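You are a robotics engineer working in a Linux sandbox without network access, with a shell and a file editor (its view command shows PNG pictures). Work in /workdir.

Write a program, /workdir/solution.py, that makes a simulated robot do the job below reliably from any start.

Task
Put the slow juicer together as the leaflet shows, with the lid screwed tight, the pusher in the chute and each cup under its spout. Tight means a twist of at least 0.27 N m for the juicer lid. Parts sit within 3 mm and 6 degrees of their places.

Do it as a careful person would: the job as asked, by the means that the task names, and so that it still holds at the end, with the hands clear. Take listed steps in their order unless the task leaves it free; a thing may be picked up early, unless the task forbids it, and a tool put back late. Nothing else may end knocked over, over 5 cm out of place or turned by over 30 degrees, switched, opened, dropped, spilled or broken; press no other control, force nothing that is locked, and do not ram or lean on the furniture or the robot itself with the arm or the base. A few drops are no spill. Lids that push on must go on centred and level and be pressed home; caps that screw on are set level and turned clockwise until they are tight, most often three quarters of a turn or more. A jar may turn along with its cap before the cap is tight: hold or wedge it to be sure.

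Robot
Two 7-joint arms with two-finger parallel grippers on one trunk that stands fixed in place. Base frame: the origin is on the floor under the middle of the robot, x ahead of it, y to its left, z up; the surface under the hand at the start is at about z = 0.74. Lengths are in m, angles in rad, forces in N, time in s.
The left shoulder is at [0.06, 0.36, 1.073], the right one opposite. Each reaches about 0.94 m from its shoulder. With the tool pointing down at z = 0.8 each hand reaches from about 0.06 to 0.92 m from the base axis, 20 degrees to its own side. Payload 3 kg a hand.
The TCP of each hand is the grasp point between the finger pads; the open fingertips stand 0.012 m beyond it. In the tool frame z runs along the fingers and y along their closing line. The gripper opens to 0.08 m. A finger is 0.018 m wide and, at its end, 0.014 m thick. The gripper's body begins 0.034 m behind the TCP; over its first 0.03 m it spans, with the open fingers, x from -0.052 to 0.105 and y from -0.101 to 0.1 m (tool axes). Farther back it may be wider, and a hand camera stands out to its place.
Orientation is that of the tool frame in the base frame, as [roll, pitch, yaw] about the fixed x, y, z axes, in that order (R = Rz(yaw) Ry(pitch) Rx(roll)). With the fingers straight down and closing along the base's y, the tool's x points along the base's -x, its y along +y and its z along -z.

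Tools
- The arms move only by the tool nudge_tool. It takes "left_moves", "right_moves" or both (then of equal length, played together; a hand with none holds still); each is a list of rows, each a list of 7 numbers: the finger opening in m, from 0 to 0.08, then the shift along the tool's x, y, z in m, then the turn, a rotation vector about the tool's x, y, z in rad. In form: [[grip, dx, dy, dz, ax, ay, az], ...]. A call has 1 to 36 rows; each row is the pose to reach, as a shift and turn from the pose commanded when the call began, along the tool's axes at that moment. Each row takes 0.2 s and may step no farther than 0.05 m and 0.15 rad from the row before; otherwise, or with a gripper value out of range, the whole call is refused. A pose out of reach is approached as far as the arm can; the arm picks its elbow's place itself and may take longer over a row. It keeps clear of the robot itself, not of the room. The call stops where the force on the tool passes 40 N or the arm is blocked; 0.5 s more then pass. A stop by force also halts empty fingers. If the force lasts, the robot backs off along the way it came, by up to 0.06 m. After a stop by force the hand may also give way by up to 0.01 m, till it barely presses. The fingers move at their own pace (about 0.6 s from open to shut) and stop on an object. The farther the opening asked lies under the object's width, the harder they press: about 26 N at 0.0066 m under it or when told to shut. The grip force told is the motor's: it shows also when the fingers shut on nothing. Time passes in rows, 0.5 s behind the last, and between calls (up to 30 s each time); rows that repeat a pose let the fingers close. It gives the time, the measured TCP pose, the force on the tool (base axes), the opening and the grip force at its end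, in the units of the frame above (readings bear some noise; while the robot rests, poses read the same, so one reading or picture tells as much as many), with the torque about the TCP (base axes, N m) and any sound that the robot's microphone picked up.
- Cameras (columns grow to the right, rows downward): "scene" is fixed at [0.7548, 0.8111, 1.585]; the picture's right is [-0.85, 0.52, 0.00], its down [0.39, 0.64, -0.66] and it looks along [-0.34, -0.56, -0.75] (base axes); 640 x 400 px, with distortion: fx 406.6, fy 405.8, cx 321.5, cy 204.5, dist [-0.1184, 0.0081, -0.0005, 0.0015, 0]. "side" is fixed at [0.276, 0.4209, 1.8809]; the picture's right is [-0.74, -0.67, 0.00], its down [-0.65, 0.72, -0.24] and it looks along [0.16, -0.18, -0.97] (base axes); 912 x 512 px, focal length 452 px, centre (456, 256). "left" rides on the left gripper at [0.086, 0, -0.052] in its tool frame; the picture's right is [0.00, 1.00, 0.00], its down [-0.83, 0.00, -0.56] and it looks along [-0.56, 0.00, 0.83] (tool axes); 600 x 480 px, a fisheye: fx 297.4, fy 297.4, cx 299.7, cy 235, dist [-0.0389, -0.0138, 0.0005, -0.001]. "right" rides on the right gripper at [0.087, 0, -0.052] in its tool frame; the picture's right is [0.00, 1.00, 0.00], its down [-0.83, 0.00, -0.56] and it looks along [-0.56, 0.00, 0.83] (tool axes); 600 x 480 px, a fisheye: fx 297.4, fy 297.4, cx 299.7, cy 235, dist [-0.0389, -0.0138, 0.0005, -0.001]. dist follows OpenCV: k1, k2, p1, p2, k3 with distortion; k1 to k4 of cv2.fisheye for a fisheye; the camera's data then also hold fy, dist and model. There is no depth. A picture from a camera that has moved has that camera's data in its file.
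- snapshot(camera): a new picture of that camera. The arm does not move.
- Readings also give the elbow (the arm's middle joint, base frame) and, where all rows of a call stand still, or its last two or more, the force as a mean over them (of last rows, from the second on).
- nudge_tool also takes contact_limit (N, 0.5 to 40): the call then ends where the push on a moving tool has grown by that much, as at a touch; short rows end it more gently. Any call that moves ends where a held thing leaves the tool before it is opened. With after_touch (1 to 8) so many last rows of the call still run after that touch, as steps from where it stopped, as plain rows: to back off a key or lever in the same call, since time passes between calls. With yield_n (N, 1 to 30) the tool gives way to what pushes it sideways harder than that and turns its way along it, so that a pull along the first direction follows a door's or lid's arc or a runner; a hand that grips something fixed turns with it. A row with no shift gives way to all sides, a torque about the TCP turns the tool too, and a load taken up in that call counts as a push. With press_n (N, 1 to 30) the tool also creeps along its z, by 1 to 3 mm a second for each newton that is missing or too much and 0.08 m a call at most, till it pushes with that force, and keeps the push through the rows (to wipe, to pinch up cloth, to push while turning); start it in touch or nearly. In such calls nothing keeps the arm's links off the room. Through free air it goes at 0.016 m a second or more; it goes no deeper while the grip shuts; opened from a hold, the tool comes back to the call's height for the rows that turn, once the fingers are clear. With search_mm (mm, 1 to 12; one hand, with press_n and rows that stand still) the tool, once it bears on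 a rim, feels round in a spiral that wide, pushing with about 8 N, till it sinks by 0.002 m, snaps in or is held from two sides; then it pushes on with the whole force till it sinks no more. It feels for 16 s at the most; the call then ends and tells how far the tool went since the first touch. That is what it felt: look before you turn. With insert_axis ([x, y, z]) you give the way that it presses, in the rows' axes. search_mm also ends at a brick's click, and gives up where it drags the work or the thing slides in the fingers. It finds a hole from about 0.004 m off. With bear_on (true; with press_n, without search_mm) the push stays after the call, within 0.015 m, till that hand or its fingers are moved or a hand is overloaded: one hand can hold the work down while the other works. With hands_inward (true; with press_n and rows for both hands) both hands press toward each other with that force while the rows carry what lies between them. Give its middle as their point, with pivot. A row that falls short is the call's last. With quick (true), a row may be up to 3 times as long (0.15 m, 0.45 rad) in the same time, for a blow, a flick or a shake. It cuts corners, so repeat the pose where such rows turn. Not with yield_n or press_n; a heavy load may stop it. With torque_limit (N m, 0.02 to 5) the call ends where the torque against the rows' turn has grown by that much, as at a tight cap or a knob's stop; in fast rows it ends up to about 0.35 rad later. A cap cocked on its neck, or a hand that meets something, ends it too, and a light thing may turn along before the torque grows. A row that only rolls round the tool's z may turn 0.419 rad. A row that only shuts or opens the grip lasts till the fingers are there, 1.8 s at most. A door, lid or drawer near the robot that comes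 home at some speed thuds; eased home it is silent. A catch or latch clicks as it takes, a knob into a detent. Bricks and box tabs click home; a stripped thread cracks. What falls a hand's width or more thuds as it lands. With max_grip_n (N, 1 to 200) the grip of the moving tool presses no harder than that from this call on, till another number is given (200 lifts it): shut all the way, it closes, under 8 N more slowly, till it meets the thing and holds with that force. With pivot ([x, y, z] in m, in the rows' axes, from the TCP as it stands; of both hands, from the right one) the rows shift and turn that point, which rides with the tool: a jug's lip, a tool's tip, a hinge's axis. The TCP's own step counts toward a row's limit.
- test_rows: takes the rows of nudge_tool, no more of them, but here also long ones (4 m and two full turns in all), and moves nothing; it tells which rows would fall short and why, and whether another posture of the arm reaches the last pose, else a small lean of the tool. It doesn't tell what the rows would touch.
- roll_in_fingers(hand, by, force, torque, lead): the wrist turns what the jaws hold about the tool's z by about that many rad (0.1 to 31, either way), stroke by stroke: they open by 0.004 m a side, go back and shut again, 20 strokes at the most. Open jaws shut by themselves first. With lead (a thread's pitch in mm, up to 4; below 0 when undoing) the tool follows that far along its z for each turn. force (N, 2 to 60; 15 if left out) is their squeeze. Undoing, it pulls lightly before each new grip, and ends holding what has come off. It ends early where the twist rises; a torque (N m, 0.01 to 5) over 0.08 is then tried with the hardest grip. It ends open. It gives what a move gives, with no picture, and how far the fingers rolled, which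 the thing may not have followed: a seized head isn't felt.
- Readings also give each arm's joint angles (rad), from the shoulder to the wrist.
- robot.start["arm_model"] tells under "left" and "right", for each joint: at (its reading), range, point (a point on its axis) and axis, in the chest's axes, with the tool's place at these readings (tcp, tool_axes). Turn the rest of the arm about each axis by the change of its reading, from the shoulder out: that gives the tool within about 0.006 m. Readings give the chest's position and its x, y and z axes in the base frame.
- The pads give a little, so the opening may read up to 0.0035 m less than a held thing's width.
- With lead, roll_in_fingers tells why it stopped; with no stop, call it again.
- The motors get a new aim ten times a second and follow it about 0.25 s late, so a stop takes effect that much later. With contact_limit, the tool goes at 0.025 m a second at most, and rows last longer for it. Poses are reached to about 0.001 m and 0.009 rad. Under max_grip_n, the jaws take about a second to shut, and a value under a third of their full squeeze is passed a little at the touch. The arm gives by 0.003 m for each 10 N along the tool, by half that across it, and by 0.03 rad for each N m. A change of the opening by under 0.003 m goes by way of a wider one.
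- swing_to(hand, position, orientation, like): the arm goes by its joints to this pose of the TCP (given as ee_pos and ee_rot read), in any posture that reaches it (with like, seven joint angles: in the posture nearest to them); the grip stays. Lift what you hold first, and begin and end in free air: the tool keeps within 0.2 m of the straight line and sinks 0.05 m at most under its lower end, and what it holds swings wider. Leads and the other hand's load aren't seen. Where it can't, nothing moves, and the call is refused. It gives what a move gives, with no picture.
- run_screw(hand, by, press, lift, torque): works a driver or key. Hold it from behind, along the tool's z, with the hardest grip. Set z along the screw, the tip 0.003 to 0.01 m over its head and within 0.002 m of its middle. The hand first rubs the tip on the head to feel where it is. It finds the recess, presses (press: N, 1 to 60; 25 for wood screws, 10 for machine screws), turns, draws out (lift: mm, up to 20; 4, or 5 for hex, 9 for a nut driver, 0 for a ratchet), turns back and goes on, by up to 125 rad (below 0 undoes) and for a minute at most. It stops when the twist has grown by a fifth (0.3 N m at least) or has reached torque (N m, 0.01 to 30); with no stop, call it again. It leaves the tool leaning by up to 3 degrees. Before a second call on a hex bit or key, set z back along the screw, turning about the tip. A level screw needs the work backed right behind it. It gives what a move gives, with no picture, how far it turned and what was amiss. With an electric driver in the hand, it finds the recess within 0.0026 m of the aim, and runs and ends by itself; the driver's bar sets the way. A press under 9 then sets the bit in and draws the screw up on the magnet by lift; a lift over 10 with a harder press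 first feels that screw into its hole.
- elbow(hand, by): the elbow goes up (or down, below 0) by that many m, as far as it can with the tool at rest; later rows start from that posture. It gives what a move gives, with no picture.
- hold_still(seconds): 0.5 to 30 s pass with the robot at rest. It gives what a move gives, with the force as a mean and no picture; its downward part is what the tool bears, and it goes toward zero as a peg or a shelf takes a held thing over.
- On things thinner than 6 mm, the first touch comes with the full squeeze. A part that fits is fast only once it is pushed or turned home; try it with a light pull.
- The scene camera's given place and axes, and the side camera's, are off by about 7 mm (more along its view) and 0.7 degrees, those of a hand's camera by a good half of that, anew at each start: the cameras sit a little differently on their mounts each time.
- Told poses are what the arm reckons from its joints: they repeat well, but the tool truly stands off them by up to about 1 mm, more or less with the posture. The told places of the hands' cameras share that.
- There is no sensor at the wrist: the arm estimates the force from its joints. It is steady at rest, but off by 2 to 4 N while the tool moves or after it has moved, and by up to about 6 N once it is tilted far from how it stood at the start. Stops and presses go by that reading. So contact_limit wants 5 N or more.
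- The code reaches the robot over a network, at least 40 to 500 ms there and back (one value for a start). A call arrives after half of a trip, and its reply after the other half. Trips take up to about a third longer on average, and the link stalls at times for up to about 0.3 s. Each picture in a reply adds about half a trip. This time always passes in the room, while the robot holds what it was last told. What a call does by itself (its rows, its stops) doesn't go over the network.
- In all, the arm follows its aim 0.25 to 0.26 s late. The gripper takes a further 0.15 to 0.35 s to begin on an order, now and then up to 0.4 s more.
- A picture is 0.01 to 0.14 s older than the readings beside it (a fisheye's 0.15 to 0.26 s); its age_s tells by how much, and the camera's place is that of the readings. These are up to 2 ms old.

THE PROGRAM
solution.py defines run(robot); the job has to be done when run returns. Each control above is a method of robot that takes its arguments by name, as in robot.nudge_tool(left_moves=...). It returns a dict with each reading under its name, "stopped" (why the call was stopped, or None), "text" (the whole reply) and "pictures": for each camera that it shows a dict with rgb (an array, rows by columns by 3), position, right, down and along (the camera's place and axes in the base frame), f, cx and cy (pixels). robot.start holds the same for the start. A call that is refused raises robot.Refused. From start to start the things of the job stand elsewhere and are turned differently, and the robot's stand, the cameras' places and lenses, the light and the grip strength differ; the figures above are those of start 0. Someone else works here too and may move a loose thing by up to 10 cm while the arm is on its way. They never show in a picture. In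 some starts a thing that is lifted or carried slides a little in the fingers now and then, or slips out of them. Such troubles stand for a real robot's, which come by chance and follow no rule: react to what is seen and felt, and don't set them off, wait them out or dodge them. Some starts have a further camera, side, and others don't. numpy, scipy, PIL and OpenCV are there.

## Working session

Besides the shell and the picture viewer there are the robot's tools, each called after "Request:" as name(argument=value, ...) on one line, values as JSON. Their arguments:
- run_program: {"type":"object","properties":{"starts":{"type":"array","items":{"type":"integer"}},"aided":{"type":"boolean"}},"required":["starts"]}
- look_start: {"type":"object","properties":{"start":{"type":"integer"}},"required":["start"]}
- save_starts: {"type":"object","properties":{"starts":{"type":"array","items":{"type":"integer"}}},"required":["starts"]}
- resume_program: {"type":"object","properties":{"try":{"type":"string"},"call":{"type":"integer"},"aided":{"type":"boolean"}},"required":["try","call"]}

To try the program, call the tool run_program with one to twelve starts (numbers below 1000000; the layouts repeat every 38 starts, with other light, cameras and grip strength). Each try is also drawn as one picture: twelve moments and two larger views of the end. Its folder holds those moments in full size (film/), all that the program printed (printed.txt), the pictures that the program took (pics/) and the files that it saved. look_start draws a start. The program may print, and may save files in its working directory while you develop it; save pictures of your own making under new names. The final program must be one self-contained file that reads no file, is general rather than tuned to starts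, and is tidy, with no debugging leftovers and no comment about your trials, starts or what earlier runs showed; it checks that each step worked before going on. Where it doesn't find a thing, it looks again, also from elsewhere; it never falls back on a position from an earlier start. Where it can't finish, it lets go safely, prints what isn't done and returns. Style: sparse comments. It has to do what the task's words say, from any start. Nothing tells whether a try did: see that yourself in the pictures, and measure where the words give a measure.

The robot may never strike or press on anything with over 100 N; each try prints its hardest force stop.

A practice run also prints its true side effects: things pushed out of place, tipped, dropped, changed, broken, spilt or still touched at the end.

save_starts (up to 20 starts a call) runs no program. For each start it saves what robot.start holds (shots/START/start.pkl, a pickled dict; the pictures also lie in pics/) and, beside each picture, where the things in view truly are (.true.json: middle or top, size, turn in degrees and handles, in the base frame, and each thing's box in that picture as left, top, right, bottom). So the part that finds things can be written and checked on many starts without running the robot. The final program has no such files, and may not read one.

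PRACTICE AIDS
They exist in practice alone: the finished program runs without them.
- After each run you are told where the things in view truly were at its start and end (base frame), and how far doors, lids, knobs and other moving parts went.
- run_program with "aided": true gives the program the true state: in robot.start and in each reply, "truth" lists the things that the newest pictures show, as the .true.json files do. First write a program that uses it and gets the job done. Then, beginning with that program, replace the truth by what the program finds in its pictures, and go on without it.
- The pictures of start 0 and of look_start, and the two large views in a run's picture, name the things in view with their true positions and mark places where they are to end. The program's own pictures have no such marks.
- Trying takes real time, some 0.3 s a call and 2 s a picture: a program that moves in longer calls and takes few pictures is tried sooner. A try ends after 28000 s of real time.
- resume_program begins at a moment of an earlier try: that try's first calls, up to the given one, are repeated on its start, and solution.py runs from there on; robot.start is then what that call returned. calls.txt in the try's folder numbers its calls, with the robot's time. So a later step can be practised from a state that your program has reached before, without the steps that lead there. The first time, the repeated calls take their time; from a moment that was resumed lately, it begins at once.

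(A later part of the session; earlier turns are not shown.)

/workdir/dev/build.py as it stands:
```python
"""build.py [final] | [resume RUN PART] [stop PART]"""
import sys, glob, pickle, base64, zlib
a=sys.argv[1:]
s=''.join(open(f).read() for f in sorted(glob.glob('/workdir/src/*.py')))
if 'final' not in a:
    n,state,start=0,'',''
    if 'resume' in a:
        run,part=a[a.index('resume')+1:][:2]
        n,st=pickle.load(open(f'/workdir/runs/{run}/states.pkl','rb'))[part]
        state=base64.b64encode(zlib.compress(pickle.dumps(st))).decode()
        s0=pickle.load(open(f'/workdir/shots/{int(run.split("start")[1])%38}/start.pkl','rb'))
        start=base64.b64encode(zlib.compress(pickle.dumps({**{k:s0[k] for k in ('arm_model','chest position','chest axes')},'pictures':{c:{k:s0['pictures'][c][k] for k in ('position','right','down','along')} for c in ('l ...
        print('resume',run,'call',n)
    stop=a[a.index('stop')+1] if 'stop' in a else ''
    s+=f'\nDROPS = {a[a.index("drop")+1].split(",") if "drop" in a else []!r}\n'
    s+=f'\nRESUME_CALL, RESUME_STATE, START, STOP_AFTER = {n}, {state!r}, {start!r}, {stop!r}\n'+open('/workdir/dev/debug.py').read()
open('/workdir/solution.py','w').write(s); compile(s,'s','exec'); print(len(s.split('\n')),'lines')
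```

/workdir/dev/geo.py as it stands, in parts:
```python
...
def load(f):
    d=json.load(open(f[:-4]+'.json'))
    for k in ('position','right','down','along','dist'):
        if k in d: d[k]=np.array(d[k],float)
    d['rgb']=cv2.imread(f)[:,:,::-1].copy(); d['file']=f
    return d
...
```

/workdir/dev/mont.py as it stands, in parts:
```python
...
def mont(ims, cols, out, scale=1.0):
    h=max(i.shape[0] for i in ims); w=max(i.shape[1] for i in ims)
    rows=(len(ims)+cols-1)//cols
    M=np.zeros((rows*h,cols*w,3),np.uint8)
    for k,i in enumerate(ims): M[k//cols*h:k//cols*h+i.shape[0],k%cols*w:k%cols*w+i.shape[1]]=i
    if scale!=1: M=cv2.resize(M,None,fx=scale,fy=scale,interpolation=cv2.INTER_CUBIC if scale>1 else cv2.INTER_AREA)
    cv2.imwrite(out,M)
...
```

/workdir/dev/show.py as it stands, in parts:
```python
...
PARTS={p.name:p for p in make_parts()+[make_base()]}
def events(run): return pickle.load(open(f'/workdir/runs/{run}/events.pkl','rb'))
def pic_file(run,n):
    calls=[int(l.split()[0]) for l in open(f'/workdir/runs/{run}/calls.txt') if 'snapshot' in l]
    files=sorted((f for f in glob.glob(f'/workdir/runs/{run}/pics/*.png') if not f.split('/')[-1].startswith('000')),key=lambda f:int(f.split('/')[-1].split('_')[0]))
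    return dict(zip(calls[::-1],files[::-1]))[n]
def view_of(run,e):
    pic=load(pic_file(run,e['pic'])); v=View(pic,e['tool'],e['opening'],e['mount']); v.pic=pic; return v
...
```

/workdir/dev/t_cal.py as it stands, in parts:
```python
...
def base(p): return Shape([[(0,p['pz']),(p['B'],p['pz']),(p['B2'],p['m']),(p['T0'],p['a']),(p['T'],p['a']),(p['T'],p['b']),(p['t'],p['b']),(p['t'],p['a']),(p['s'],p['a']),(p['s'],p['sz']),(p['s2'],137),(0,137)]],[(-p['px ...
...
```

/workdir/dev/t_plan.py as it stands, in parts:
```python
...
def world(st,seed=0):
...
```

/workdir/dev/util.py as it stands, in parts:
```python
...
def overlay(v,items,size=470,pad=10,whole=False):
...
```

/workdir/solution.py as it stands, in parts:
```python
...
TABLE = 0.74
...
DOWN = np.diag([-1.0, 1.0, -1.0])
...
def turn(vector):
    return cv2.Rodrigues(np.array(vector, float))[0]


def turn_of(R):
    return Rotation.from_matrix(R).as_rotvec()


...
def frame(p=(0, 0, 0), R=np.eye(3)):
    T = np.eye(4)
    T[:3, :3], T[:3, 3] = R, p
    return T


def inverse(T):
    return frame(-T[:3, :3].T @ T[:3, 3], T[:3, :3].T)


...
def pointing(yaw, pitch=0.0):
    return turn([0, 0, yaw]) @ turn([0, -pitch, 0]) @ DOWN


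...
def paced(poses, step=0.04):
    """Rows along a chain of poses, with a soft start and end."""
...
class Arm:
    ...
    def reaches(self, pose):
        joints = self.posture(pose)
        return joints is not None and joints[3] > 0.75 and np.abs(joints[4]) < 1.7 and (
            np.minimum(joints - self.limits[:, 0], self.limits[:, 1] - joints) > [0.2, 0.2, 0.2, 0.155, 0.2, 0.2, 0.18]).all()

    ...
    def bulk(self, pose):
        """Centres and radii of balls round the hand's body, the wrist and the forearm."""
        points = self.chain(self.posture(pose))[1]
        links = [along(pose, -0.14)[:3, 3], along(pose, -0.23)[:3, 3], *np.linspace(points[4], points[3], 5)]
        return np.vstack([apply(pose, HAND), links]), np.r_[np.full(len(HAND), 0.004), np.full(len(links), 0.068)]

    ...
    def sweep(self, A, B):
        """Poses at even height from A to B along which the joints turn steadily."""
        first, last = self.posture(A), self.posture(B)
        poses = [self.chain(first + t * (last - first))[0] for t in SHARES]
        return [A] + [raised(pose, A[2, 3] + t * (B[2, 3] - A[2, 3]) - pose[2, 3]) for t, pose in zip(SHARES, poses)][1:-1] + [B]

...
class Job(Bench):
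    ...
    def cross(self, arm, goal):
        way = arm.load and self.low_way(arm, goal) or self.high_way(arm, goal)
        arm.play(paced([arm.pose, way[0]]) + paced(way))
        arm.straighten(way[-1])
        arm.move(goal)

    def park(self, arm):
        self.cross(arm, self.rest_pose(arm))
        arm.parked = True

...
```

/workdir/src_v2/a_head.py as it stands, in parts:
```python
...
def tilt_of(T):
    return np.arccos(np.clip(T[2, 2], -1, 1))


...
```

Request:
run_program(starts=[13,10,2,7], aided=true)

```text
start 13: the program ran to its end; ended at 646 s after 279 calls; force stops 0; side effects: none; picture: runs/015_start13/film.png
truly, at the start (base frame, m): juice cup middle [0.351, -0.26, 0.79], turned 92.0 degrees; pulp cup middle [0.677, -0.374, 0.779], turned 170.0 degrees; juicer bowl middle [0.62, 0.291, 0.777], turned 38.0 degrees; shaft seal middle [0.329, -0.349, 0.754], turned 145.0 degrees; wiper cage middle [0.364, 0.323, 0.782], turned 114.0 degrees; sieve basket middle [0.37, 0.093, 0.778], turned -80.0 degrees; auger middle [0.414, -0.503, 0.793], turned -137.0 degrees; pusher middle [0.301, -0.523, 0.774], turned 144.0 degrees; juicer lid middle [0.523, -0.295, 0.804], turned -16.0 degrees; juicer lid board middle [0.482, -0.378, 0.745], turned -94.0 degrees; slow juicer base middle [0.515, -0.05, 0.808], turned -90.0 degrees; bearing block middle [0.795, 0.227, 1.419], turned -90.0 degrees; bearing block middle [0.837, 0.227, 1.419], turned -90.0 degrees; juicer basket board middle [0.504, 0.252, 0.745], turned -92.0 degrees; crank middle [0.851, 0.157, 1.458], turned -90.0 degrees; slow juicer leaflet middle [0.835, -0.052, 0.873], turned -92.0 degrees
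truly, at the end (base frame, m): juice cup middle [0.516, 0.042, 0.787], turned 158.0 degrees; pulp cup middle [0.517, -0.144, 0.787], turned -121.0 degrees; juicer bowl middle [0.618, 0.054, 0.79], turned -134.0 degrees; shaft seal middle [0.329, -0.349, 0.754], turned 145.0 degrees; wiper cage middle [0.364, 0.323, 0.782], turned 114.0 degrees; sieve basket middle [0.37, 0.093, 0.778], turned -80.0 degrees; auger middle [0.414, -0.503, 0.793], turned -137.0 degrees; pusher middle [0.301, -0.523, 0.774], turned 144.0 degrees; juicer lid middle [0.523, -0.295, 0.804], turned -16.0 degrees
juice cup: the juice cup slipped out of the fingers
juice cup: the juice cup has moved
pulp cup: the pulp cup slipped out of the fingers
bowl: the bowl slipped out of the fingers
bowl: the bowl was hemmed in
bowl: the bowl was hemmed in
bowl: the bowl was hemmed in
bowl: the bowl was hemmed in
bowl: the bowl was hemmed in
bowl: the bowl was hemmed in
bowl: the bowl was hemmed in
bowl: the bowl was hemmed in
bowl: the bowl was hemmed in
Stopped: the bowl could not be put in its place. Not done: bowl, seal, cage, sieve, auger, lid, pusher

start 10: the program ran to its end; ended at 447 s after 230 calls; force stops 0; side effects: juicer juice cup is still touched; picture: runs/015_start10/film.png
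truly, at the start (base frame, m): juice cup middle [0.624, -0.358, 0.779], turned 10.0 degrees; pulp cup middle [0.296, -0.211, 0.79], turned 111.0 degrees; juicer bowl middle [0.494, 0.399, 0.777], turned 94.0 degrees; shaft seal middle [0.28, -0.29, 0.751], turned 56.0 degrees; wiper cage middle [0.338, 0.421, 0.782], turned -166.0 degrees; sieve basket middle [0.271, -0.076, 0.778], turned -118.0 degrees; auger middle [0.485, -0.462, 0.782], turned -61.0 degrees; pusher middle [0.347, -0.459, 0.774], turned -152.0 degrees; juicer lid middle [0.423, -0.253, 0.804], turned -105.0 degrees; bearing block middle [0.745, 0.277, 1.419], turned -90.0 degrees; juicer lid board middle [0.44, -0.292, 0.745], turned -90.0 degrees; bearing block middle [0.787, 0.277, 1.419], turned -90.0 degrees; crank middle [0.801, 0.206, 1.458], turned -90.0 degrees; bearing block middle [0.829, 0.277, 1.419], turned -90.0 degrees; slow juicer base middle [0.465, 0.0, 0.808], turned -90.0 degrees; mash pan middle [0.805, 0.373, 1.433], turned -90.0 degrees
truly, at the end (base frame, m): juice cup middle [0.335, 0.239, 0.851], turned -7.0 degrees; pulp cup middle [0.296, -0.211, 0.79], turned 111.0 degrees; juicer bowl middle [0.494, 0.399, 0.777], turned 94.0 degrees; shaft seal middle [0.28, -0.29, 0.751], turned 56.0 degrees; wiper cage middle [0.338, 0.421, 0.782], turned -166.0 degrees; sieve basket middle [0.271, -0.076, 0.778], turned -118.0 degrees; auger middle [0.485, -0.462, 0.782], turned -61.0 degrees; pusher middle [0.347, -0.459, 0.774], turned -152.0 degrees; juicer lid middle [0.423, -0.253, 0.804], turned -105.0 degrees; juicer basket board middle [0.435, 0.315, 0.745], turned -88.0 degrees; slow juicer base middle [0.465, 0.0, 0.808], turned -90.0 degrees; cocktail napkin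 middle [0.405, 0.648, 0.755], its own corners [[0.382, 0.67, 0.744], [0.371, 0.77, 0.741], [0.394, 0.586, 0.773], [0.487, 0.602, 0.74]], 32% lying open
juice cup: the juice cup slipped out of the fingers
juice cup: the juice cup slipped out of the fingers
juice cup: the right arm was held up: out of reach
juice cup: the right arm was held up: out of reach
juice cup: the right arm was held up: out of reach
juice cup: the right arm was held up: out of reach
juice cup: the right arm was held up: out of reach
juice cup: the right arm was held up: out of reach
juice cup: the right arm was held up: out of reach
pulp cup: the right arm was held up: out of reach
pulp cup: the right arm was held up: out of reach
pulp cup: the right arm was held up: out of reach
pulp cup: the right arm was held up: out of reach
pulp cup: the right arm was held up: out of reach
pulp cup: the right arm was held up: out of reach
pulp cup: the right arm was held up: out of reach
pulp cup: the right arm was held up: out of reach
pulp cup: the right arm was held up: out of reach
pulp cup: the right arm was held up: out of reach
bowl: the right arm was held up: out of reach
bowl: the right arm was held up: out of reach
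bowl: the right arm was held up: out of reach
bowl: the right arm was held up: out of reach
bowl: the right arm was held up: out of reach
bowl: the right arm was held up: out of reach
bowl: the right arm was held up: out of reach
bowl: the right arm was held up: out of reach
bowl: the right arm was held up: out of reach
bowl: the right arm was held up: out of reach
Stopped: the bowl could not be put in its place. Not done: juice cup, pulp cup, bowl, seal, cage, sieve, auger, lid, pusher
While clearing the hands: the right arm was held up: out of reach
While clearing the hands: the right arm was held up: out of reach

start 2: the program ran to its end; ended at 605 s after 331 calls; force stops 0; side effects: none; picture: runs/015_start2/film.png
truly, at the start (base frame, m): juice cup middle [0.431, -0.127, 0.779], turned 161.0 degrees; pulp cup middle [0.431, -0.44, 0.79], turned -108.0 degrees; juicer bowl middle [0.657, 0.268, 0.777], turned 17.0 degrees; shaft seal middle [0.77, -0.415, 0.745], turned -43.0 degrees; wiper cage middle [0.428, 0.271, 0.782], turned 55.0 degrees; sieve basket middle [0.46, 0.099, 0.789], turned -40.0 degrees; auger middle [0.701, -0.623, 0.768], turned -170.0 degrees; pusher middle [0.57, -0.458, 0.785], turned -147.0 degrees; juicer lid middle [0.658, -0.329, 0.804], turned -69.0 degrees; juicer lid board middle [0.557, -0.415, 0.745], turned -86.0 degrees; juicer basket board middle [0.552, 0.189, 0.745], turned -91.0 degrees; slow juicer base middle [0.615, -0.1, 0.808], turned -90.0 degrees; slow juicer leaflet middle [0.882, -0.074, 0.873], turned -82.0 degrees
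truly, at the end (base frame, m): juice cup middle [0.615, -0.007, 0.787], turned -168.0 degrees; pulp cup middle [0.615, -0.193, 0.787], turned -61.0 degrees; juicer bowl middle [0.739, 0.011, 0.766], turned -81.0 degrees; shaft seal middle [0.77, -0.415, 0.745], turned -43.0 degrees; wiper cage middle [0.428, 0.271, 0.782], turned 55.0 degrees; sieve basket middle [0.46, 0.099, 0.789], turned -40.0 degrees; auger middle [0.701, -0.623, 0.768], turned -170.0 degrees; pusher middle [0.57, -0.458, 0.785], turned -147.0 degrees; juicer lid middle [0.658, -0.329, 0.804], turned -69.0 degrees
juice cup: the juice cup slipped out of the fingers
pulp cup: the pulp cup slipped out of the fingers
bowl: the bowl slipped out of the fingers
bowl: the fingers met something on their way to the bowl
bowl: the fingers met something on their way to the bowl
bowl: the fingers met something on their way to the bowl
bowl: the fingers met something on their way to the bowl
bowl: the fingers met something on their way to the bowl
bowl: the fingers met something on their way to the bowl
bowl: the fingers met something on their way to the bowl
bowl: the fingers met something on their way to the bowl
bowl: the fingers met something on their way to the bowl
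Stopped: the bowl could not be put in its place. Not done: bowl, seal, cage, sieve, auger, lid, pusher

start 7: the program ran to its end; ended at 247 s after 134 calls; force stops 0; side effects: juicer juice cup is still touched; picture: runs/015_start7/film.png
truly, at the start (base frame, m): juice cup middle [0.315, -0.173, 0.779], turned -179.0 degrees; pulp cup middle [0.285, -0.29, 0.779], turned -165.0 degrees; juicer bowl middle [0.476, 0.124, 0.777], turned -174.0 degrees; shaft seal middle [0.609, -0.456, 0.756], turned -23.0 degrees; wiper cage middle [0.39, 0.313, 0.782], turned 30.0 degrees; sieve basket middle [0.265, 0.046, 0.778], turned 138.0 degrees; auger middle [0.593, -0.175, 0.782], turned -1.0 degrees; pusher middle [0.449, -0.581, 0.774], turned 178.0 degrees; juicer lid middle [0.498, -0.338, 0.804], turned -116.0 degrees; slow juicer base middle [0.465, -0.1, 0.808], turned -90.0 degrees; juicer lid board middle [0.466, -0.392, 0.745], turned -89.0 degrees; bearing block middle [0.745, 0.177, 1.419], turned -90.0 degrees; juicer basket board middle [0.429, 0.2, 0.745], turned -99.0 degrees; slow juicer leaflet middle [0.783, -0.078, 0.873], turned -97.0 degrees; bearing block middle [0.787, 0.177, 1.419], turned -90.0 degrees; mash pan middle [0.805, 0.273, 1.433], turned -90.0 degrees
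truly, at the end (base frame, m): juice cup middle [0.334, -0.578, 1.268], turned -178.0 degrees; pulp cup middle [0.285, -0.29, 0.779], turned -165.0 degrees; juicer bowl middle [0.476, 0.124, 0.777], turned -174.0 degrees; shaft seal middle [0.609, -0.456, 0.756], turned -23.0 degrees; wiper cage middle [0.39, 0.313, 0.782], turned 30.0 degrees; sieve basket middle [0.265, 0.046, 0.778], turned 138.0 degrees; auger middle [0.593, -0.175, 0.782], turned -1.0 degrees; pusher middle [0.449, -0.581, 0.774], turned 178.0 degrees; juicer lid middle [0.498, -0.338, 0.804], turned -116.0 degrees
juice cup: the juice cup slipped out of the fingers
juice cup: the right arm was held up: out of reach
juice cup: the right arm was held up: out of reach
juice cup: the right arm was held up: out of reach
juice cup: the right arm was held up: out of reach
juice cup: the right arm was held up: out of reach
juice cup: the right arm was held up: out of reach
juice cup: the right arm was held up: out of reach
juice cup: the right arm was held up: out of reach
juice cup: the right arm was held up: out of reach
pulp cup: the right arm was held up: out of reach
pulp cup: the right arm was held up: out of reach
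pulp cup: the right arm was held up: out of reach
pulp cup: the right arm was held up: out of reach
pulp cup: the right arm was held up: out of reach
pulp cup: the right arm was held up: out of reach
pulp cup: the right arm was held up: out of reach
pulp cup: the right arm was held up: out of reach
pulp cup: the right arm was held up: out of reach
pulp cup: the right arm was held up: out of reach
bowl: the right arm was held up: out of reach
bowl: the right arm was held up: out of reach
bowl: the right arm was held up: out of reach
bowl: the right arm was held up: out of reach
bowl: the right arm was held up: out of reach
bowl: the right arm was held up: out of reach
bowl: the right arm was held up: out of reach
bowl: the right arm was held up: out of reach
bowl: the right arm was held up: out of reach
bowl: the right arm was held up: out of reach
Stopped: the bowl could not be put in its place. Not done: juice cup, pulp cup, bowl, seal, cage, sieve, auger, lid, pusher
While clearing the hands: the right arm was held up: out of reach
```

```bash
cd /workdir && for s in 7 10; do echo "--- $s"; sed -n '/===== juice/,$p' runs/015_start$s/log.txt | cut -c1-210 | head -24; done; for s in 13 2; do echo "--- $s";  sed -n '/===== juice/,$p' runs/015_start$s/log.txt | grep -v "target\|pressed\|gauge\|'press_n\|contact_limit': 8" | cut -c1-200 | head -42; done
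```

```text
--- 7
 52    74  ===== juice cup
 58   105    refresh juice cup True p[ 314.6 -171.3   -0.3] t0.0 y2 | err[-0.  2. -0.] true t0 y-179.0
 58   105    seen juice cup p[ 314.6 -171.3   -0.3] t0.0 y2 | err[-0.  2. -0.] true t0 y-179.0 merit [0.7, 0.63]
 58   105    plan ('0.9', 'left', 'p[ 315. -171.   70.] lean0 y-106', 'seat', 'p[465.  -5.  78.] lean0 y-90')
 67   126    took juice cup p[ 313.7 -172.2   -0.2] t0.0 y2 pre 0.74 w 54.7 q [ 0.85  0.55  0.27  2.06 -0.26  0.56 -0.55]
 68   127    DROP juice cup p[422.   -7.  127.9] t0.0 y16
 70   133    TROUBLE in carry the juice cup slipped out of the fingers sup 0.74
 80   153    refresh juice cup True p[379.4 -19.   26.1] t89.5 y9 | err[-2.  2. -2.] true t90 y93.0
 86   163    refresh juice cup True p[379.2 -19.   27.1] t89.9 y-1 | err[-2.  2. -1.] true t90 y93.0
 86   163    seen juice cup p[379.2 -19.   27.1] t89.9 y-1 | err[-2.  2. -1.] true t90 y93.0 merit [0.64, 0.61]
 86   163    plan ('8.8', 'right', 'p[339. -21.  32.] lean19 y0', 'RELAY p[314.7 181.7  11. ] t0.0 y178', 'p[310. 183.  52.] lean83 y162')
 93   185    took juice cup p[380.1 -19.3  27.3] t89.9 y-1 pre 0.68 w 54.0 q [ 1.18  0.43 -0.14  2.42  2.01  0.12 -0.92]
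 96   195    . right hand out of reach, approached as far as the arm can: row 2 (row 2: the arm would meet the robot's body; short by 0.007 m and 0.035 rad)
 96   195    TROUBLE in carry the right arm was held up: out of reach sup 0.68
 97   196    plan ('3.4', 'right', 'p[340. -22.  32.] lean19 y-0', 'RELAY p[314.7 181.7  11. ] t0.0 y178', 'p[310. 183.  52.] lean83 y162')
 98   198    . right hand out of reach, approached as far as the arm can: row 1 (row 1: the arm would meet the other arm; short by 0.007 m and 0.017 rad)
 98   198    TROUBLE in recover the right arm was held up: out of reach sup 0.68
 99   200    plan ('3.4', 'right', 'p[340. -22.  32.] lean19 y-0', 'RELAY p[314.7 181.7  11. ] t0.0 y178', 'p[310. 183.  52.] lean83 y162')
100   202    . right hand out of reach, approached as far as the arm can: row 1 (row 1: the arm would meet the other arm; short by 0.005 m and 0.0 rad)
100   202    TROUBLE in recover the right arm was held up: out of reach sup 0.68
101   203    plan ('3.4', 'right', 'p[340. -22.  32.] lean19 y-0', 'RELAY p[314.7 181.7  11. ] t0.0 y178', 'p[310. 183.  52.] lean83 y162')
102   205    . right hand out of reach, approached as far as the arm can: row 1 (row 1: the arm would meet the other arm; short by 0.005 m and 0.0 rad)
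102   205    TROUBLE in recover the right arm was held up: out of reach sup 0.68
103   207    plan ('3.4', 'right', 'p[340. -22.  32.] lean19 y-0', 'RELAY p[314.7 181.7  11. ] t0.0 y178', 'p[310. 183.  52.] lean83 y162')
--- 10
 53    80  ===== juice cup
 60   106    refresh juice cup True p[ 623.8 -357.8   -0.2] t0.0 y-6 | err[-0.  0. -0.] true t0 y10.0
 60   106    seen juice cup p[ 623.8 -357.8   -0.2] t0.0 y-6 | err[-0.  0. -0.] true t0 y10.0 merit [0.78, 0.73]
 60   106    plan ('2.4', 'right', 'p[ 624. -358.   70.] lean0 y48', 'seat', 'p[464.  93.  78.] lean0 y108')
 66   117    took juice cup p[ 623.7 -357.7   -0.1] t0.0 y-6 pre 0.74 w 55.4 q [-0.13  0.48  0.12  2.16 -0.12  0.5  -0.75]
 67   119    DROP juice cup p[517.9  30.7 137. ] t0.0 y44
 69   126    TROUBLE in carry the juice cup slipped out of the fingers sup 0.74
 78   143    refresh juice cup True p[576.9   3.1  -0. ] t0.0 y10 | err[ 1. -2. -0.] true t0 y77.0
 84   154    refresh juice cup True p[575.8   3.7  -0.1] t0.0 y10 | err[-0. -1. -0.] true t0 y77.0
 84   154    seen juice cup p[575.8   3.7  -0.1] t0.0 y10 | err[-0. -1. -0.] true t0 y77.0 merit [0.74, 0.62]
 84   154    plan ('1.7', 'left', 'p[576.   4.  70.] lean0 y-26', 'seat', 'p[464.  93.  78.] lean0 y-90')
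 90   165    took juice cup p[575.8   4.1  -0.2] t0.0 y10 pre 0.74 w 54.2 q [ 0.45  0.62  0.15  1.91 -0.16  0.62  0.24]
 92   170    .  {} z184.9 F [-0.6, -0.7, 1.5] T [0.12, 0.21, -0.1] w 0.0 stopped in row 12 (left hand): the held thing left the tool
 92   170    TROUBLE in carry the juice cup slipped out of the fingers sup 0.74
100   182    refresh juice cup True p[506.3 121.1 -11.6] t79.6 y11 | err[-125.  -46.  -33.] true t90 y126.0
106   194    refresh juice cup True p[597.7 104.7  27.1] t89.1 y12 | err[ 0. -0. -0.] true t90 y126.0
112   204    refresh juice cup True p[598.1 104.3  26. ] t88.7 y-0 | err[ 1. -1. -1.] true t90 y126.0
112   204    seen juice cup p[598.1 104.3  26. ] t88.7 y-0 | err[ 1. -1. -1.] true t90 y126.0 merit [0.56, 0.62]
112   204    plan ('4.2', 'left', 'p[608. 112.  31.] lean8 y-142', 'RELAY p[333.1  59.9  27. ] t88.7 y142', 'p[321.  60.  32.] lean8 y-0')
119   239    took juice cup p[597.6 104.6  26.1] t88.7 y-0 pre 0.61 w 53.9 q [ 0.46  0.64 -0.04  2.03 -0.24  0.42 -1.83]
123   248    gauge p[332.8  59.3  56.5] t88.9 y142 | err[-0. -1. -1.] true t89 y-92.0 slid [ 0.4 -0.8 -0.2] [ 0. -7. -7.] s0 0.59 max 0.59 k0 w 53.9
123   248    put_down
125   253      .  {'contact_limit': 6} z31.4 F [0.3, -0.3, 1.4] T [0.15, -0.07, 0.17] w 0.0539 stopped in row 9 (left hand): CONTACT
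135   271    refresh juice cup True p[333.1  58.2  26.7] t90.1 y147 | err[-1. -1. -0.] true t90 y-92.0
--- 13
 51    63  ===== juice cup
 57    84    refresh juice cup True p[ 352.5 -259.3   10.8] t0.0 y1 | err[ 2.  1. -0.] true t0 y92.0
 57    84    seen juice cup p[ 352.5 -259.3   10.8] t0.0 y1 | err[ 2.  1. -0.] true t0 y92.0 merit [0.73, 0.7]
 57    84    plan ('1.3', 'left', 'p[ 352. -259.   81.] lean0 y-143', 'seat', 'p[516.  43.  78.] lean0 y-90')
 66   103    took juice cup p[ 352.1 -259.    11. ] t0.0 y1 pre 0.68 w 54.7 q [ 1.09  0.74  0.04  1.65 -0.05  0.76 -1.34]
 67   104    DROP juice cup p[429.5 -46.6 137. ] t0.1 y35
 68   107    . heard: thud
 69   109    TROUBLE in carry the juice cup slipped out of the fingers sup 0.68
 80   129    refresh juice cup True p[411.5 -95.1  25.1] t88.2 y-4 | err[ 2. -0. -2.] true t90 y169.0
 86   139    refresh juice cup True p[411.9 -94.7  26.6] t89.1 y14 | err[ 2. -0. -1.] true t90 y169.0
 86   139    seen juice cup p[411.9 -94.7  26.6] t89.1 y14 | err[ 2. -0. -1.] true t90 y169.0 merit [0.65, 0.66]
 86   139    plan ('2.3', 'right', 'p[ 399. -163.   28.] lean13 y79', 'RELAY p[346.2 -69.9   0. ] t0.0 y97', 'p[346. -70.  70.] lean76 y162')
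 92   150    took juice cup p[411.6 -94.3  26.8] t89.1 y14 pre 0.69 w 54.7 q [ 0.84  0.35 -0.17  2.6   1.47  0.21 -2.15]
 96   157    put_down
 98   161      .  {'contact_limit': 6} z70.4 F [1.3, -1.8, 3.3] T [0.19, 0.28, -0.02] w 0.0544 stopped in row 9 (right hand): CONTACT
109   180    refresh juice cup True p[348.1 -70.2  -0.1] t0.0 y101 | err[ 1. -0. -0.] true t0 y-151.0
109   180    seen juice cup p[348.1 -70.2  -0.1] t0.0 y101 | err[ 1. -0. -0.] true t0 y-151.0 merit [0.75, 0.67]
109   180    plan ('0.8', 'left', 'p[348. -70.  70.] lean0 y-133', 'seat', 'p[516.  43.  78.] lean0 y-90')
116   196    TROUBLE in take the juice cup has moved sup 0.05
128   218    refresh juice cup True p[398.5 -29.7  -0. ] t0.0 y-4 | err[ 2.  0. -0.] true t0 y-151.0
134   226    refresh juice cup True p[398.5 -29.6   0.1] t0.0 y-5 | err[2. 0. 0.] true t0 y-151.0
134   226    seen juice cup p[398.5 -29.6   0.1] t0.0 y-5 | err[2. 0. 0.] true t0 y-151.0 merit [0.77, 0.69]
134   226    plan ('1.2', 'left', 'p[398. -30.  70.] lean0 y-41', 'seat', 'p[516.  43.  78.] lean0 y-90')
144   248    took juice cup p[397.9 -28.4   0. ] t0.0 y-5 pre 0.76 w 55.0 q [ 0.84  0.39  0.02  2.34 -0.02  0.42  0.14]
155   266    sits True p[514.6  42.8   8.8] t0.3 y-53 | err[1. 1. 1.] true t0 y161.0 off seat [-1.4 -0.2  0.8] s0 0.85 max 0.85 k0
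155   266  ===== pulp cup
164   282    refresh pulp cup True p[ 678.4 -373.7   -0.4] t0.0 y1 | err[ 1.  0. -0.] true t0 y170.0
164   282    seen pulp cup p[ 678.4 -373.7   -0.4] t0.0 y1 | err[ 1.  0. -0.] true t0 y170.0 merit [0.76, 0.78]
164   282    plan ('0.7', 'right', 'p[ 678. -374.   70.] lean0 y19', 'seat', 'p[ 516. -143.   78.] lean0 y90')
170   291    took pulp cup p[ 678.8 -373.5   -0.3] t0.0 y1 pre 0.78 w 54.7 q [-0.    0.6  -0.02  1.94  0.02  0.61 -0.37]
171   292    DROP pulp cup p[ 516.3 -143.1  144. ] t0.0 y72
172   297    . heard: thud
173   299    TROUBLE in carry the pulp cup slipped out of the fingers sup 0.78
181   311    refresh pulp cup True p[ 518.2 -144.     8.3] t0.1 y-92 | err[1. 0. 0.] true t0 y-121.0
187   321    refresh pulp cup True p[ 518.1 -143.8    7.6] t0.2 y-92 | err[ 1.  0. -0.] true t0 y-121.0
187   321    seen pulp cup p[ 518.1 -143.8    7.6] t0.2 y-92 | err[ 1.  0. -0.] true t0 y-121.0 merit [0.79, 0.8]
187   321  ===== bowl
197   341    refresh bowl True p[621.  292.1  10.8] t0.0 y38 | err[ 1.  1. -0.] true t0 y38.0
197   341    seen bowl p[621.  292.1  10.8] t0.0 y38 | err[ 1.  1. -0.] true t0 y38.0 merit [0.65, 0.69]
197   341    plan ('1.5', 'left', 'p[623. 244.  59.] lean0 y2', 'seat', 'p[477. -22. 153.] lean0 y-126')
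203   351    took bowl p[620.4 291.7  10.7] t0.0 y38 pre 0.67 w 3.2 q [ 0.14  0.53  0.06  2.12 -0.06  0.49  0.28]
204   352    DROP bowl p[515.1 -39.6 164.4] t0.0 y-87
--- 2
 50    63  ===== juice cup
 56    89    refresh juice cup True p[ 432.1 -127.1   -0. ] t0.0 y8 | err[ 1. -0. -0.] true t0 y161.0
 56    89    seen juice cup p[ 432.1 -127.1   -0. ] t0.0 y8 | err[ 1. -0. -0.] true t0 y161.0 merit [0.75, 0.71]
 56    89    plan ('0.8', 'left', 'p[ 432. -127.   70.] lean0 y-136', 'seat', 'p[616.  -7.  78.] lean0 y-90')
 65   108    took juice cup p[ 432.4 -126.7    0.1] t0.0 y8 pre 0.73 w 55.5 q [ 0.75  0.59  0.16  1.97 -0.17  0.58 -1.36]
 66   109    DROP juice cup p[602.4  -4.3 137.4] t0.0 y52
 67   113    . heard: thud
 68   115    TROUBLE in carry the juice cup slipped out of the fingers sup 0.73
 78   133    refresh juice cup True p[583.3  -1.9  11.1] t8.5 y3 | err[ 1. -0. -0.] true t8 y-157.0
 84   142    refresh juice cup True p[583.1  -2.   11.7] t8.4 y11 | err[ 1. -1.  0.] true t8 y-157.0
 84   142    seen juice cup p[583.1  -2.   11.7] t8.4 y11 | err[ 1. -1.  0.] true t8 y-157.0 merit [0.7, 0.71]
 84   142    plan ('0.8', 'left', 'p[573.   0.  81.] lean8 y-79', 'seat', 'p[616.  -7.  78.] lean0 y-90')
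 93   162    took juice cup p[583.8  -0.9  11.6] t8.4 y10 pre 0.80 w 54.4 q [ 0.62  0.56 -0.01  2.02 -0.12  0.42 -0.68]
108   182    sits True p[616.9  -6.8   7.8] t0.1 y0 | err[ 2.  0. -0.] true t0 y-168.0 off seat [-0.1  0.9 -0.3] s0 0.85 max 0.85 k0
108   182  ===== pulp cup
117   198    refresh pulp cup True p[ 432.7 -439.9   11.2] t0.0 y10 | err[2. 0. 0.] true t0 y-108.0
117   198    seen pulp cup p[ 432.7 -439.9   11.2] t0.0 y10 | err[2. 0. 0.] true t0 y-108.0 merit [0.83, 0.81]
117   198    plan ('0.7', 'right', 'p[ 433. -440.   81.] lean0 y28', 'seat', 'p[ 617. -194.   78.] lean0 y90')
123   206    took pulp cup p[ 432.6 -440.5   11.3] t0.0 y10 pre 0.82 w 55.4 q [ 0.03  0.11 -0.22  2.77  0.1   0.27 -0.78]
124   208    DROP pulp cup p[ 610.1 -199.4  131.1] t0.0 y70
125   212    . heard: thud
126   213    TROUBLE in carry the pulp cup slipped out of the fingers sup 0.82
133   224    refresh pulp cup True p[ 603.6 -206.8   12.4] t9.3 y-4 | err[ 1. -0. -0.] true t9 y-51.0
139   234    refresh pulp cup True p[ 604.2 -206.9   12.4] t9.2 y10 | err[ 1. -0. -0.] true t9 y-51.0
139   234    seen pulp cup p[ 604.2 -206.9   12.4] t9.2 y10 | err[ 1. -0. -0.] true t9 y-51.0 merit [0.7, 0.76]
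139   234    plan ('1.8', 'right', 'p[ 611. -198.   82.] lean9 y100', 'seat', 'p[ 617. -194.   78.] lean0 y90')
145   246    took pulp cup p[ 604.  -207.2   12.6] t9.2 y10 pre 0.79 w 54.9 q [ 0.2   0.52  0.11  2.01 -0.21  0.75 -1.29]
156   263    sits True p[ 616.6 -195.3    8.8] t1.0 y0 | err[ 2. -2.  1.] true t0 y-61.0 off seat [ 0.8 -2.7  0.8] s0 0.84 max 0.84 k0
156   263  ===== bowl
164   279    refresh bowl True p[659.  268.5  10.8] t0.0 y17 | err[ 2.  0. -0.] true t0 y17.0
164   279    seen bowl p[659.  268.5  10.8] t0.0 y17 | err[ 2.  0. -0.] true t0 y17.0 merit [0.7, 0.67]
164   279    plan ('1.5', 'left', 'p[660. 317.  59.] lean0 y-1', 'seat', 'p[ 662. -115.  153.] lean0 y-108')
170   289    took bowl p[659.7 267.9  10.7] t0.0 y17 pre 0.63 w 3.3 q [ 0.29  0.6  -0.21  2.    0.22  0.57 -0.08]
171   290    DROP bowl p[639.4 -52.7 161.1] t0.1 y-75
173   297    TROUBLE in carry the bowl slipped out of the fingers sup 0.63
183   316    refresh bowl True p[758.3  19.7  20.4] t27.6 y-168 | err[ 3.  1. -3.] true t151 y-74.0
192   340    refresh bowl True p[758.5  19.3  22.3] t29.6 y102 | err[ 3.  1. -1.] true t151 y-74.0
192   340    seen bowl p[758.5  19.3  22.3] t29.6 y102 | err[ 3.  1. -1.] true t151 y-74.0 merit [0.48, 0.44]
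192   340    plan ('2.0', 'left', 'p[728.  64.  64.] lean30 y-172', 'seat', 'p[ 613. -148.  153.] lean0 y-4')
199   355    .  {'contact_limit': 10} z76.8 F [-0.5, 1.5, -0.8] T [-0.16, -0.05, -0.06] w 0.0304 stopped in row 3 (left hand): CONTACT
199   355    TROUBLE in take the fingers met something on their way to the bowl sup 0.38
208   370    refresh bowl True p[730.3  13.8  -0.8] t0.0 y-179 | err[ 1.  1. -1.] true t180 y-81.0
```

```bash
cd /workdir && sed -n '/DROP bowl/,$p' runs/015_start13/log.txt | cut -c1-200 | head -12; sed -n '/^135 /,$p' runs/015_start10/log.txt | cut -c1-220 | head -12; cd dev; python3 - <<'EOF'
from show import *
ims=[]
for run,n in (('015_start13',-1),('015_start2',-1),('015_start2',-4)):
    e=[e for e in events(run) if e['name']=='bowl' and e['kind']=='inspect'][n]
    v=view_of(run,e); ims.append(cv2.resize(cv2.imread(pic_file(run,e['pic']))[::-1,::-1],(500,400)))
for run in ('015_start7','015_start13','015_start10'):
    e=[e for e in events(run) if e['name']=='juice cup' and e['kind']=='inspect' and tilt_of(e['pose'])>1][0]
    v=view_of(run,e); im=overlay(v,[(PARTS['juice cup'].shape,e['pose'])],size=400,pad=25); ims.append(np.hstack([im,np.zeros((400,100,3),np.uint8)]))
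mont(ims,3,'/workdir/v/a.png')
EOF
```

```text
204   352    DROP bowl p[515.1 -39.6 164.4] t0.0 y-87
206   360    TROUBLE in carry the bowl slipped out of the fingers sup 0.67
217   381    refresh bowl True p[601.   72.2  48.7] t90.4 y-114 | err[ 2.  0. -1.] true t90 y-134.0
226   403    refresh bowl True p[600.   72.   49.3] t89.3 y-114 | err[ 1. -0. -0.] true t90 y-134.0
226   403    seen bowl p[600.   72.   49.3] t89.3 y-114 | err[ 1. -0. -0.] true t90 y-134.0 merit [0.56, 0.57]
226   403    plan None
226   403    make_room
226   403      plan None
226   403      plan None
226   403      plan None
226   403      plan None
226   403    TROUBLE in take the bowl was hemmed in sup 0.57
135   271    refresh juice cup True p[333.1  58.2  26.7] t90.1 y147 | err[-1. -1. -0.] true t90 y-92.0
135   271    seen juice cup p[333.1  58.2  26.7] t90.1 y147 | err[-1. -1. -0.] true t90 y-92.0 merit [0.67, 0.71]
135   271    plan ('7.7', 'right', 'p[292.  60.  31.] lean20 y1', 'RELAY p[334.1 239.9  11. ] t0.0 y-51', 'p[329. 240.  52.] lean83 y180')
140   292    . elbow [ 0.36  0.29  0.82  2.23 -0.53  1.04  1.51] z168.2 F [1.1, 1.8, -1.2] T [-0.26, 0.09, -0.05] w 0.076 
145   300    took juice cup p[332.5  59.1  26.9] t90.1 y147 pre 0.66 w 54.2 q [ 0.5   0.59  0.6   2.22 -0.84  0.84  1.73]
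147   307    . right hand out of reach, approached as far as the arm can: row 26 (row 26: the arm would meet the robot's body; short by 0.011 m and 0.105 rad)
147   307    TROUBLE in carry the right arm was held up: out of reach sup 0.66
148   309    plan ('2.5', 'right', 'p[292.  60.  32.] lean20 y1', 'RELAY p[334.1 239.9  11. ] t0.0 y-51', 'p[329. 240.  52.] lean83 y180')
149   311    . right hand out of reach, approached as far as the arm can: row 2 (row 2: the arm would meet the robot's body; short by 0.013 m and 0.07 rad)
149   311    TROUBLE in recover the right arm was held up: out of reach sup 0.66
150   312    plan ('2.5', 'right', 'p[292.  60.  32.] lean20 y1', 'RELAY p[334.1 239.9  11. ] t0.0 y-51', 'p[329. 240.  52.] lean83 y180')
151   315    . right hand out of reach, approached as far as the arm can: row 2 (row 2: the arm would meet the robot's body; short by 0.014 m and 0.052 rad)
```

View /workdir/v/a.png

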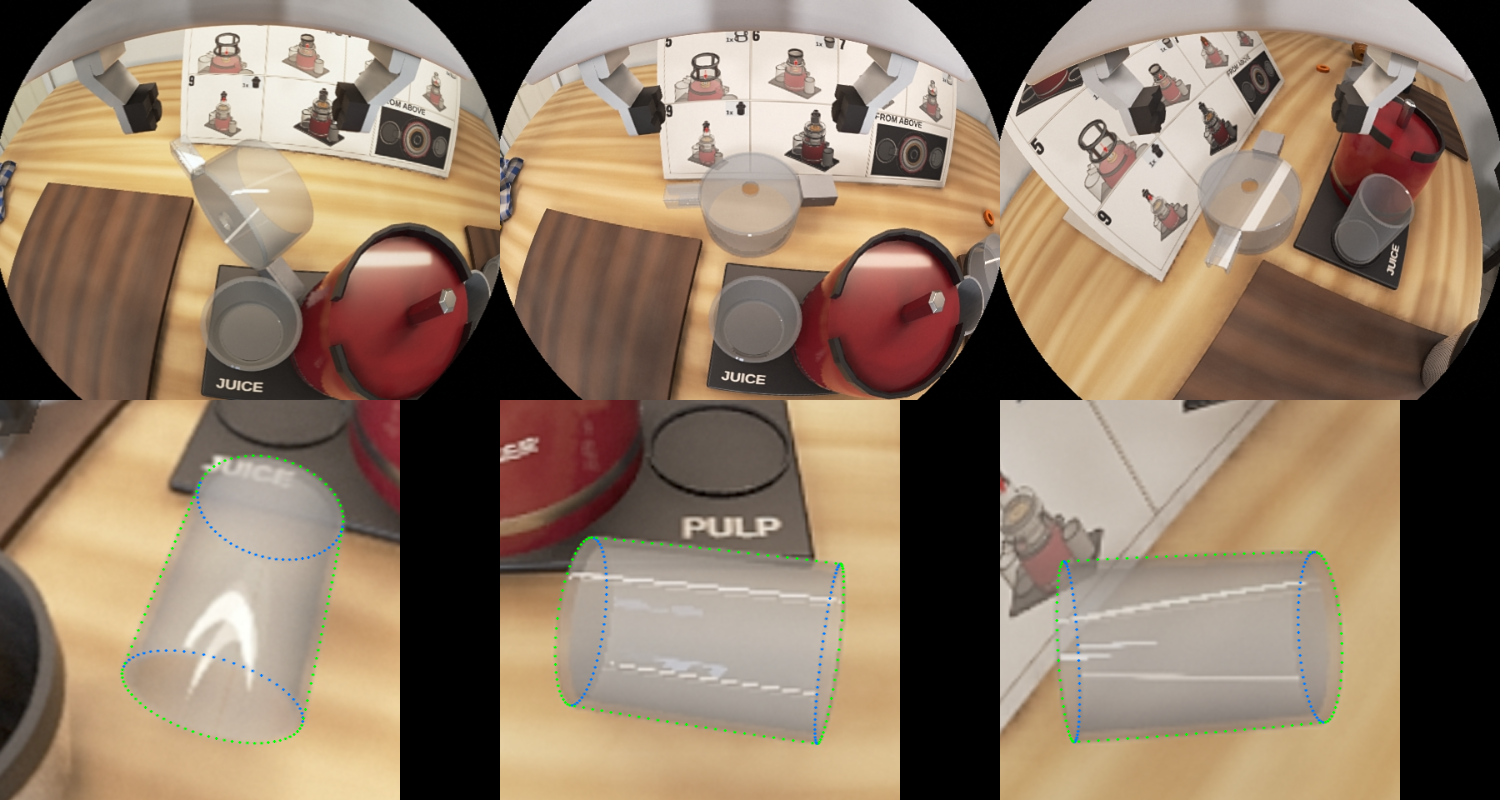

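```bash
cd /workdir && python3 dev/build.py final && cat >> solution.py <<'EOF'

def run(robot):
    import pickle
    job = Job(robot); job.base.pose = frame([0.565, 0, TABLE]); rng = np.random.default_rng(0); out = []
    for arm in job.arms: job.park(arm)
    for arm in job.arms:
        job.cross(arm, frame([0.5, 0.15 * arm.sign, 1.0], DOWN)); n = 0
        while n < 260:
            T = frame([rng.uniform(0.26, 0.55), arm.sign * rng.uniform(-0.42, 0.5), rng.uniform(0.77, 0.95)],
                      turn([0, 0, rng.uniform(-3.2, 3.2)]) @ turn([rng.uniform(-0.5, 0.5), 0, 0]) @ pointing(0, rng.uniform(-1.5, 1.5)))
            if not arm.reaches(T): continue
            body, radii = arm.bulk(T)
            if (body[:, 2] - radii).min() < TABLE or body[:-2, 0].min() > 0.27: continue
            rows = [[0.08, *s[:3, 3].tolist(), *turn_of(s[:3, :3]).tolist()] for s in (inverse(arm.pose) @ P for P in paced(arm.sweep(arm.pose, T)))]
            if len(rows) > 36 or max(np.linalg.norm(r[4:]) for r in rows) > 2.9: continue
            try: r = robot.test_rows(**{arm.side + '_moves': rows})
            except robot.Refused as e: print(e); continue
            out.append((arm.side, T, len(rows), r['text'])); n += 1
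        job.park(arm)
    pickle.dump(out, open('probe.pkl', 'wb'))
EOF
```

```text
1355 lines
```

Request:
run_program(starts=[11], aided=true)

```text
start 11: the program ran to its end; ended at 136 s after 532 calls; force stops 0; side effects: none; picture: runs/016_start11/film.png
truly, at the start (base frame, m): juice cup middle [0.68, -0.13, 0.779], turned 104.0 degrees; pulp cup middle [0.453, -0.334, 0.79], turned 76.0 degrees; juicer bowl middle [0.717, 0.377, 0.777], turned 63.0 degrees; shaft seal middle [0.423, -0.027, 0.745], turned -108.0 degrees; wiper cage middle [0.549, 0.291, 0.782], turned -35.0 degrees; sieve basket middle [0.432, 0.097, 0.778], turned 32.0 degrees; auger middle [0.63, -0.468, 0.782], turned -102.0 degrees; pusher middle [0.602, -0.189, 0.785], turned 6.0 degrees; juicer lid middle [0.652, -0.319, 0.804], turned -16.0 degrees; juicer lid board middle [0.54, -0.292, 0.745], turned -90.0 degrees; juicer basket board middle [0.566, 0.329, 0.745], turned -85.0 degrees; thumb nut middle [0.855, -0.337, 1.419], turned -90.0 degrees; thumb nut middle [0.855, -0.397, 1.419], turned -90.0 degrees; slow juicer base middle [0.565, 0.0, 0.808], turned -90.0 degrees
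truly, at the end (base frame, m): juice cup middle [0.68, -0.13, 0.779], turned 104.0 degrees; pulp cup middle [0.453, -0.334, 0.79], turned 76.0 degrees; juicer bowl middle [0.717, 0.377, 0.777], turned 63.0 degrees; shaft seal middle [0.423, -0.027, 0.745], turned -108.0 degrees; wiper cage middle [0.549, 0.291, 0.782], turned -35.0 degrees; sieve basket middle [0.432, 0.097, 0.778], turned 32.0 degrees; auger middle [0.63, -0.468, 0.782], turned -102.0 degrees; pusher middle [0.602, -0.189, 0.785], turned 6.0 degrees; juicer lid middle [0.652, -0.319, 0.804], turned -16.0 degrees
```

```bash
cd /workdir && python3 dev/build.py && cd dev && cat > t_probe.py <<'EOF'
from t_plan import *
import re
from collections import Counter
J=world(11); out=pickle.load(open('/workdir/runs/016_start11/probe.pkl','rb'))
print(Counter(re.sub(r'[\d.\-]+','#',t)[:150] for *_,t in out).most_common(6))
import matplotlib; matplotlib.use('Agg'); import matplotlib.pyplot as plt
fig,ax=plt.subplots(1,2,figsize=(14,7))
for side,T,n,t in out:
    arm=J.arms[side=='right']; body,r=arm.bulk(T)
    c='r' if 'body' in t else 'm' if 'other arm' in t else 'y' if 'short' in t else 'g'
    w=body[-5]; k=(body[:-2,0]-r[:-2]).argmin()
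    ax[0].plot(w[1]*arm.sign,w[0],c+'.'); ax[1].plot(body[k,1]*arm.sign,body[k,0]-r[k],c+'.')
for a in ax: a.grid()
plt.savefig('/workdir/v/a.png',dpi=80)
EOF
python3 t_probe.py
```

```text
1527 lines
[('every row is in reach', 509), ('left hand would fall short: row #, # (row #: the arm would meet the other arm; short by # m and # rad; no clear posture reaches the last pose from her', 2), ('left hand would fall short: row #, #, #, # (row #: the arm would meet the other arm; short by # m and # rad; no clear posture reaches the last pose fr', 2), ('left hand would fall short: row #, #, # (row #: the arm would meet the other arm; short by # m and # rad; no clear posture reaches the last pose from ', 2), ('right hand would fall short: row # (row #: the arm would meet the other arm; short by # m and # rad; no clear posture reaches the last pose from here;', 2), ('right hand would fall short: row #, # (row #: the arm would meet the other arm; short by # m and # rad; no clear posture reaches the last pose from he', 1)]Traceback (most recent call last):
  File "/workdir/dev/t_probe.py", line 6, in <module>
    import matplotlib; matplotlib.use('Agg'); import matplotlib.pyplot as plt
    ^^^^^^^^^^^^^^^^^
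ModuleNotFoundError: No module named 'matplotlib'
```

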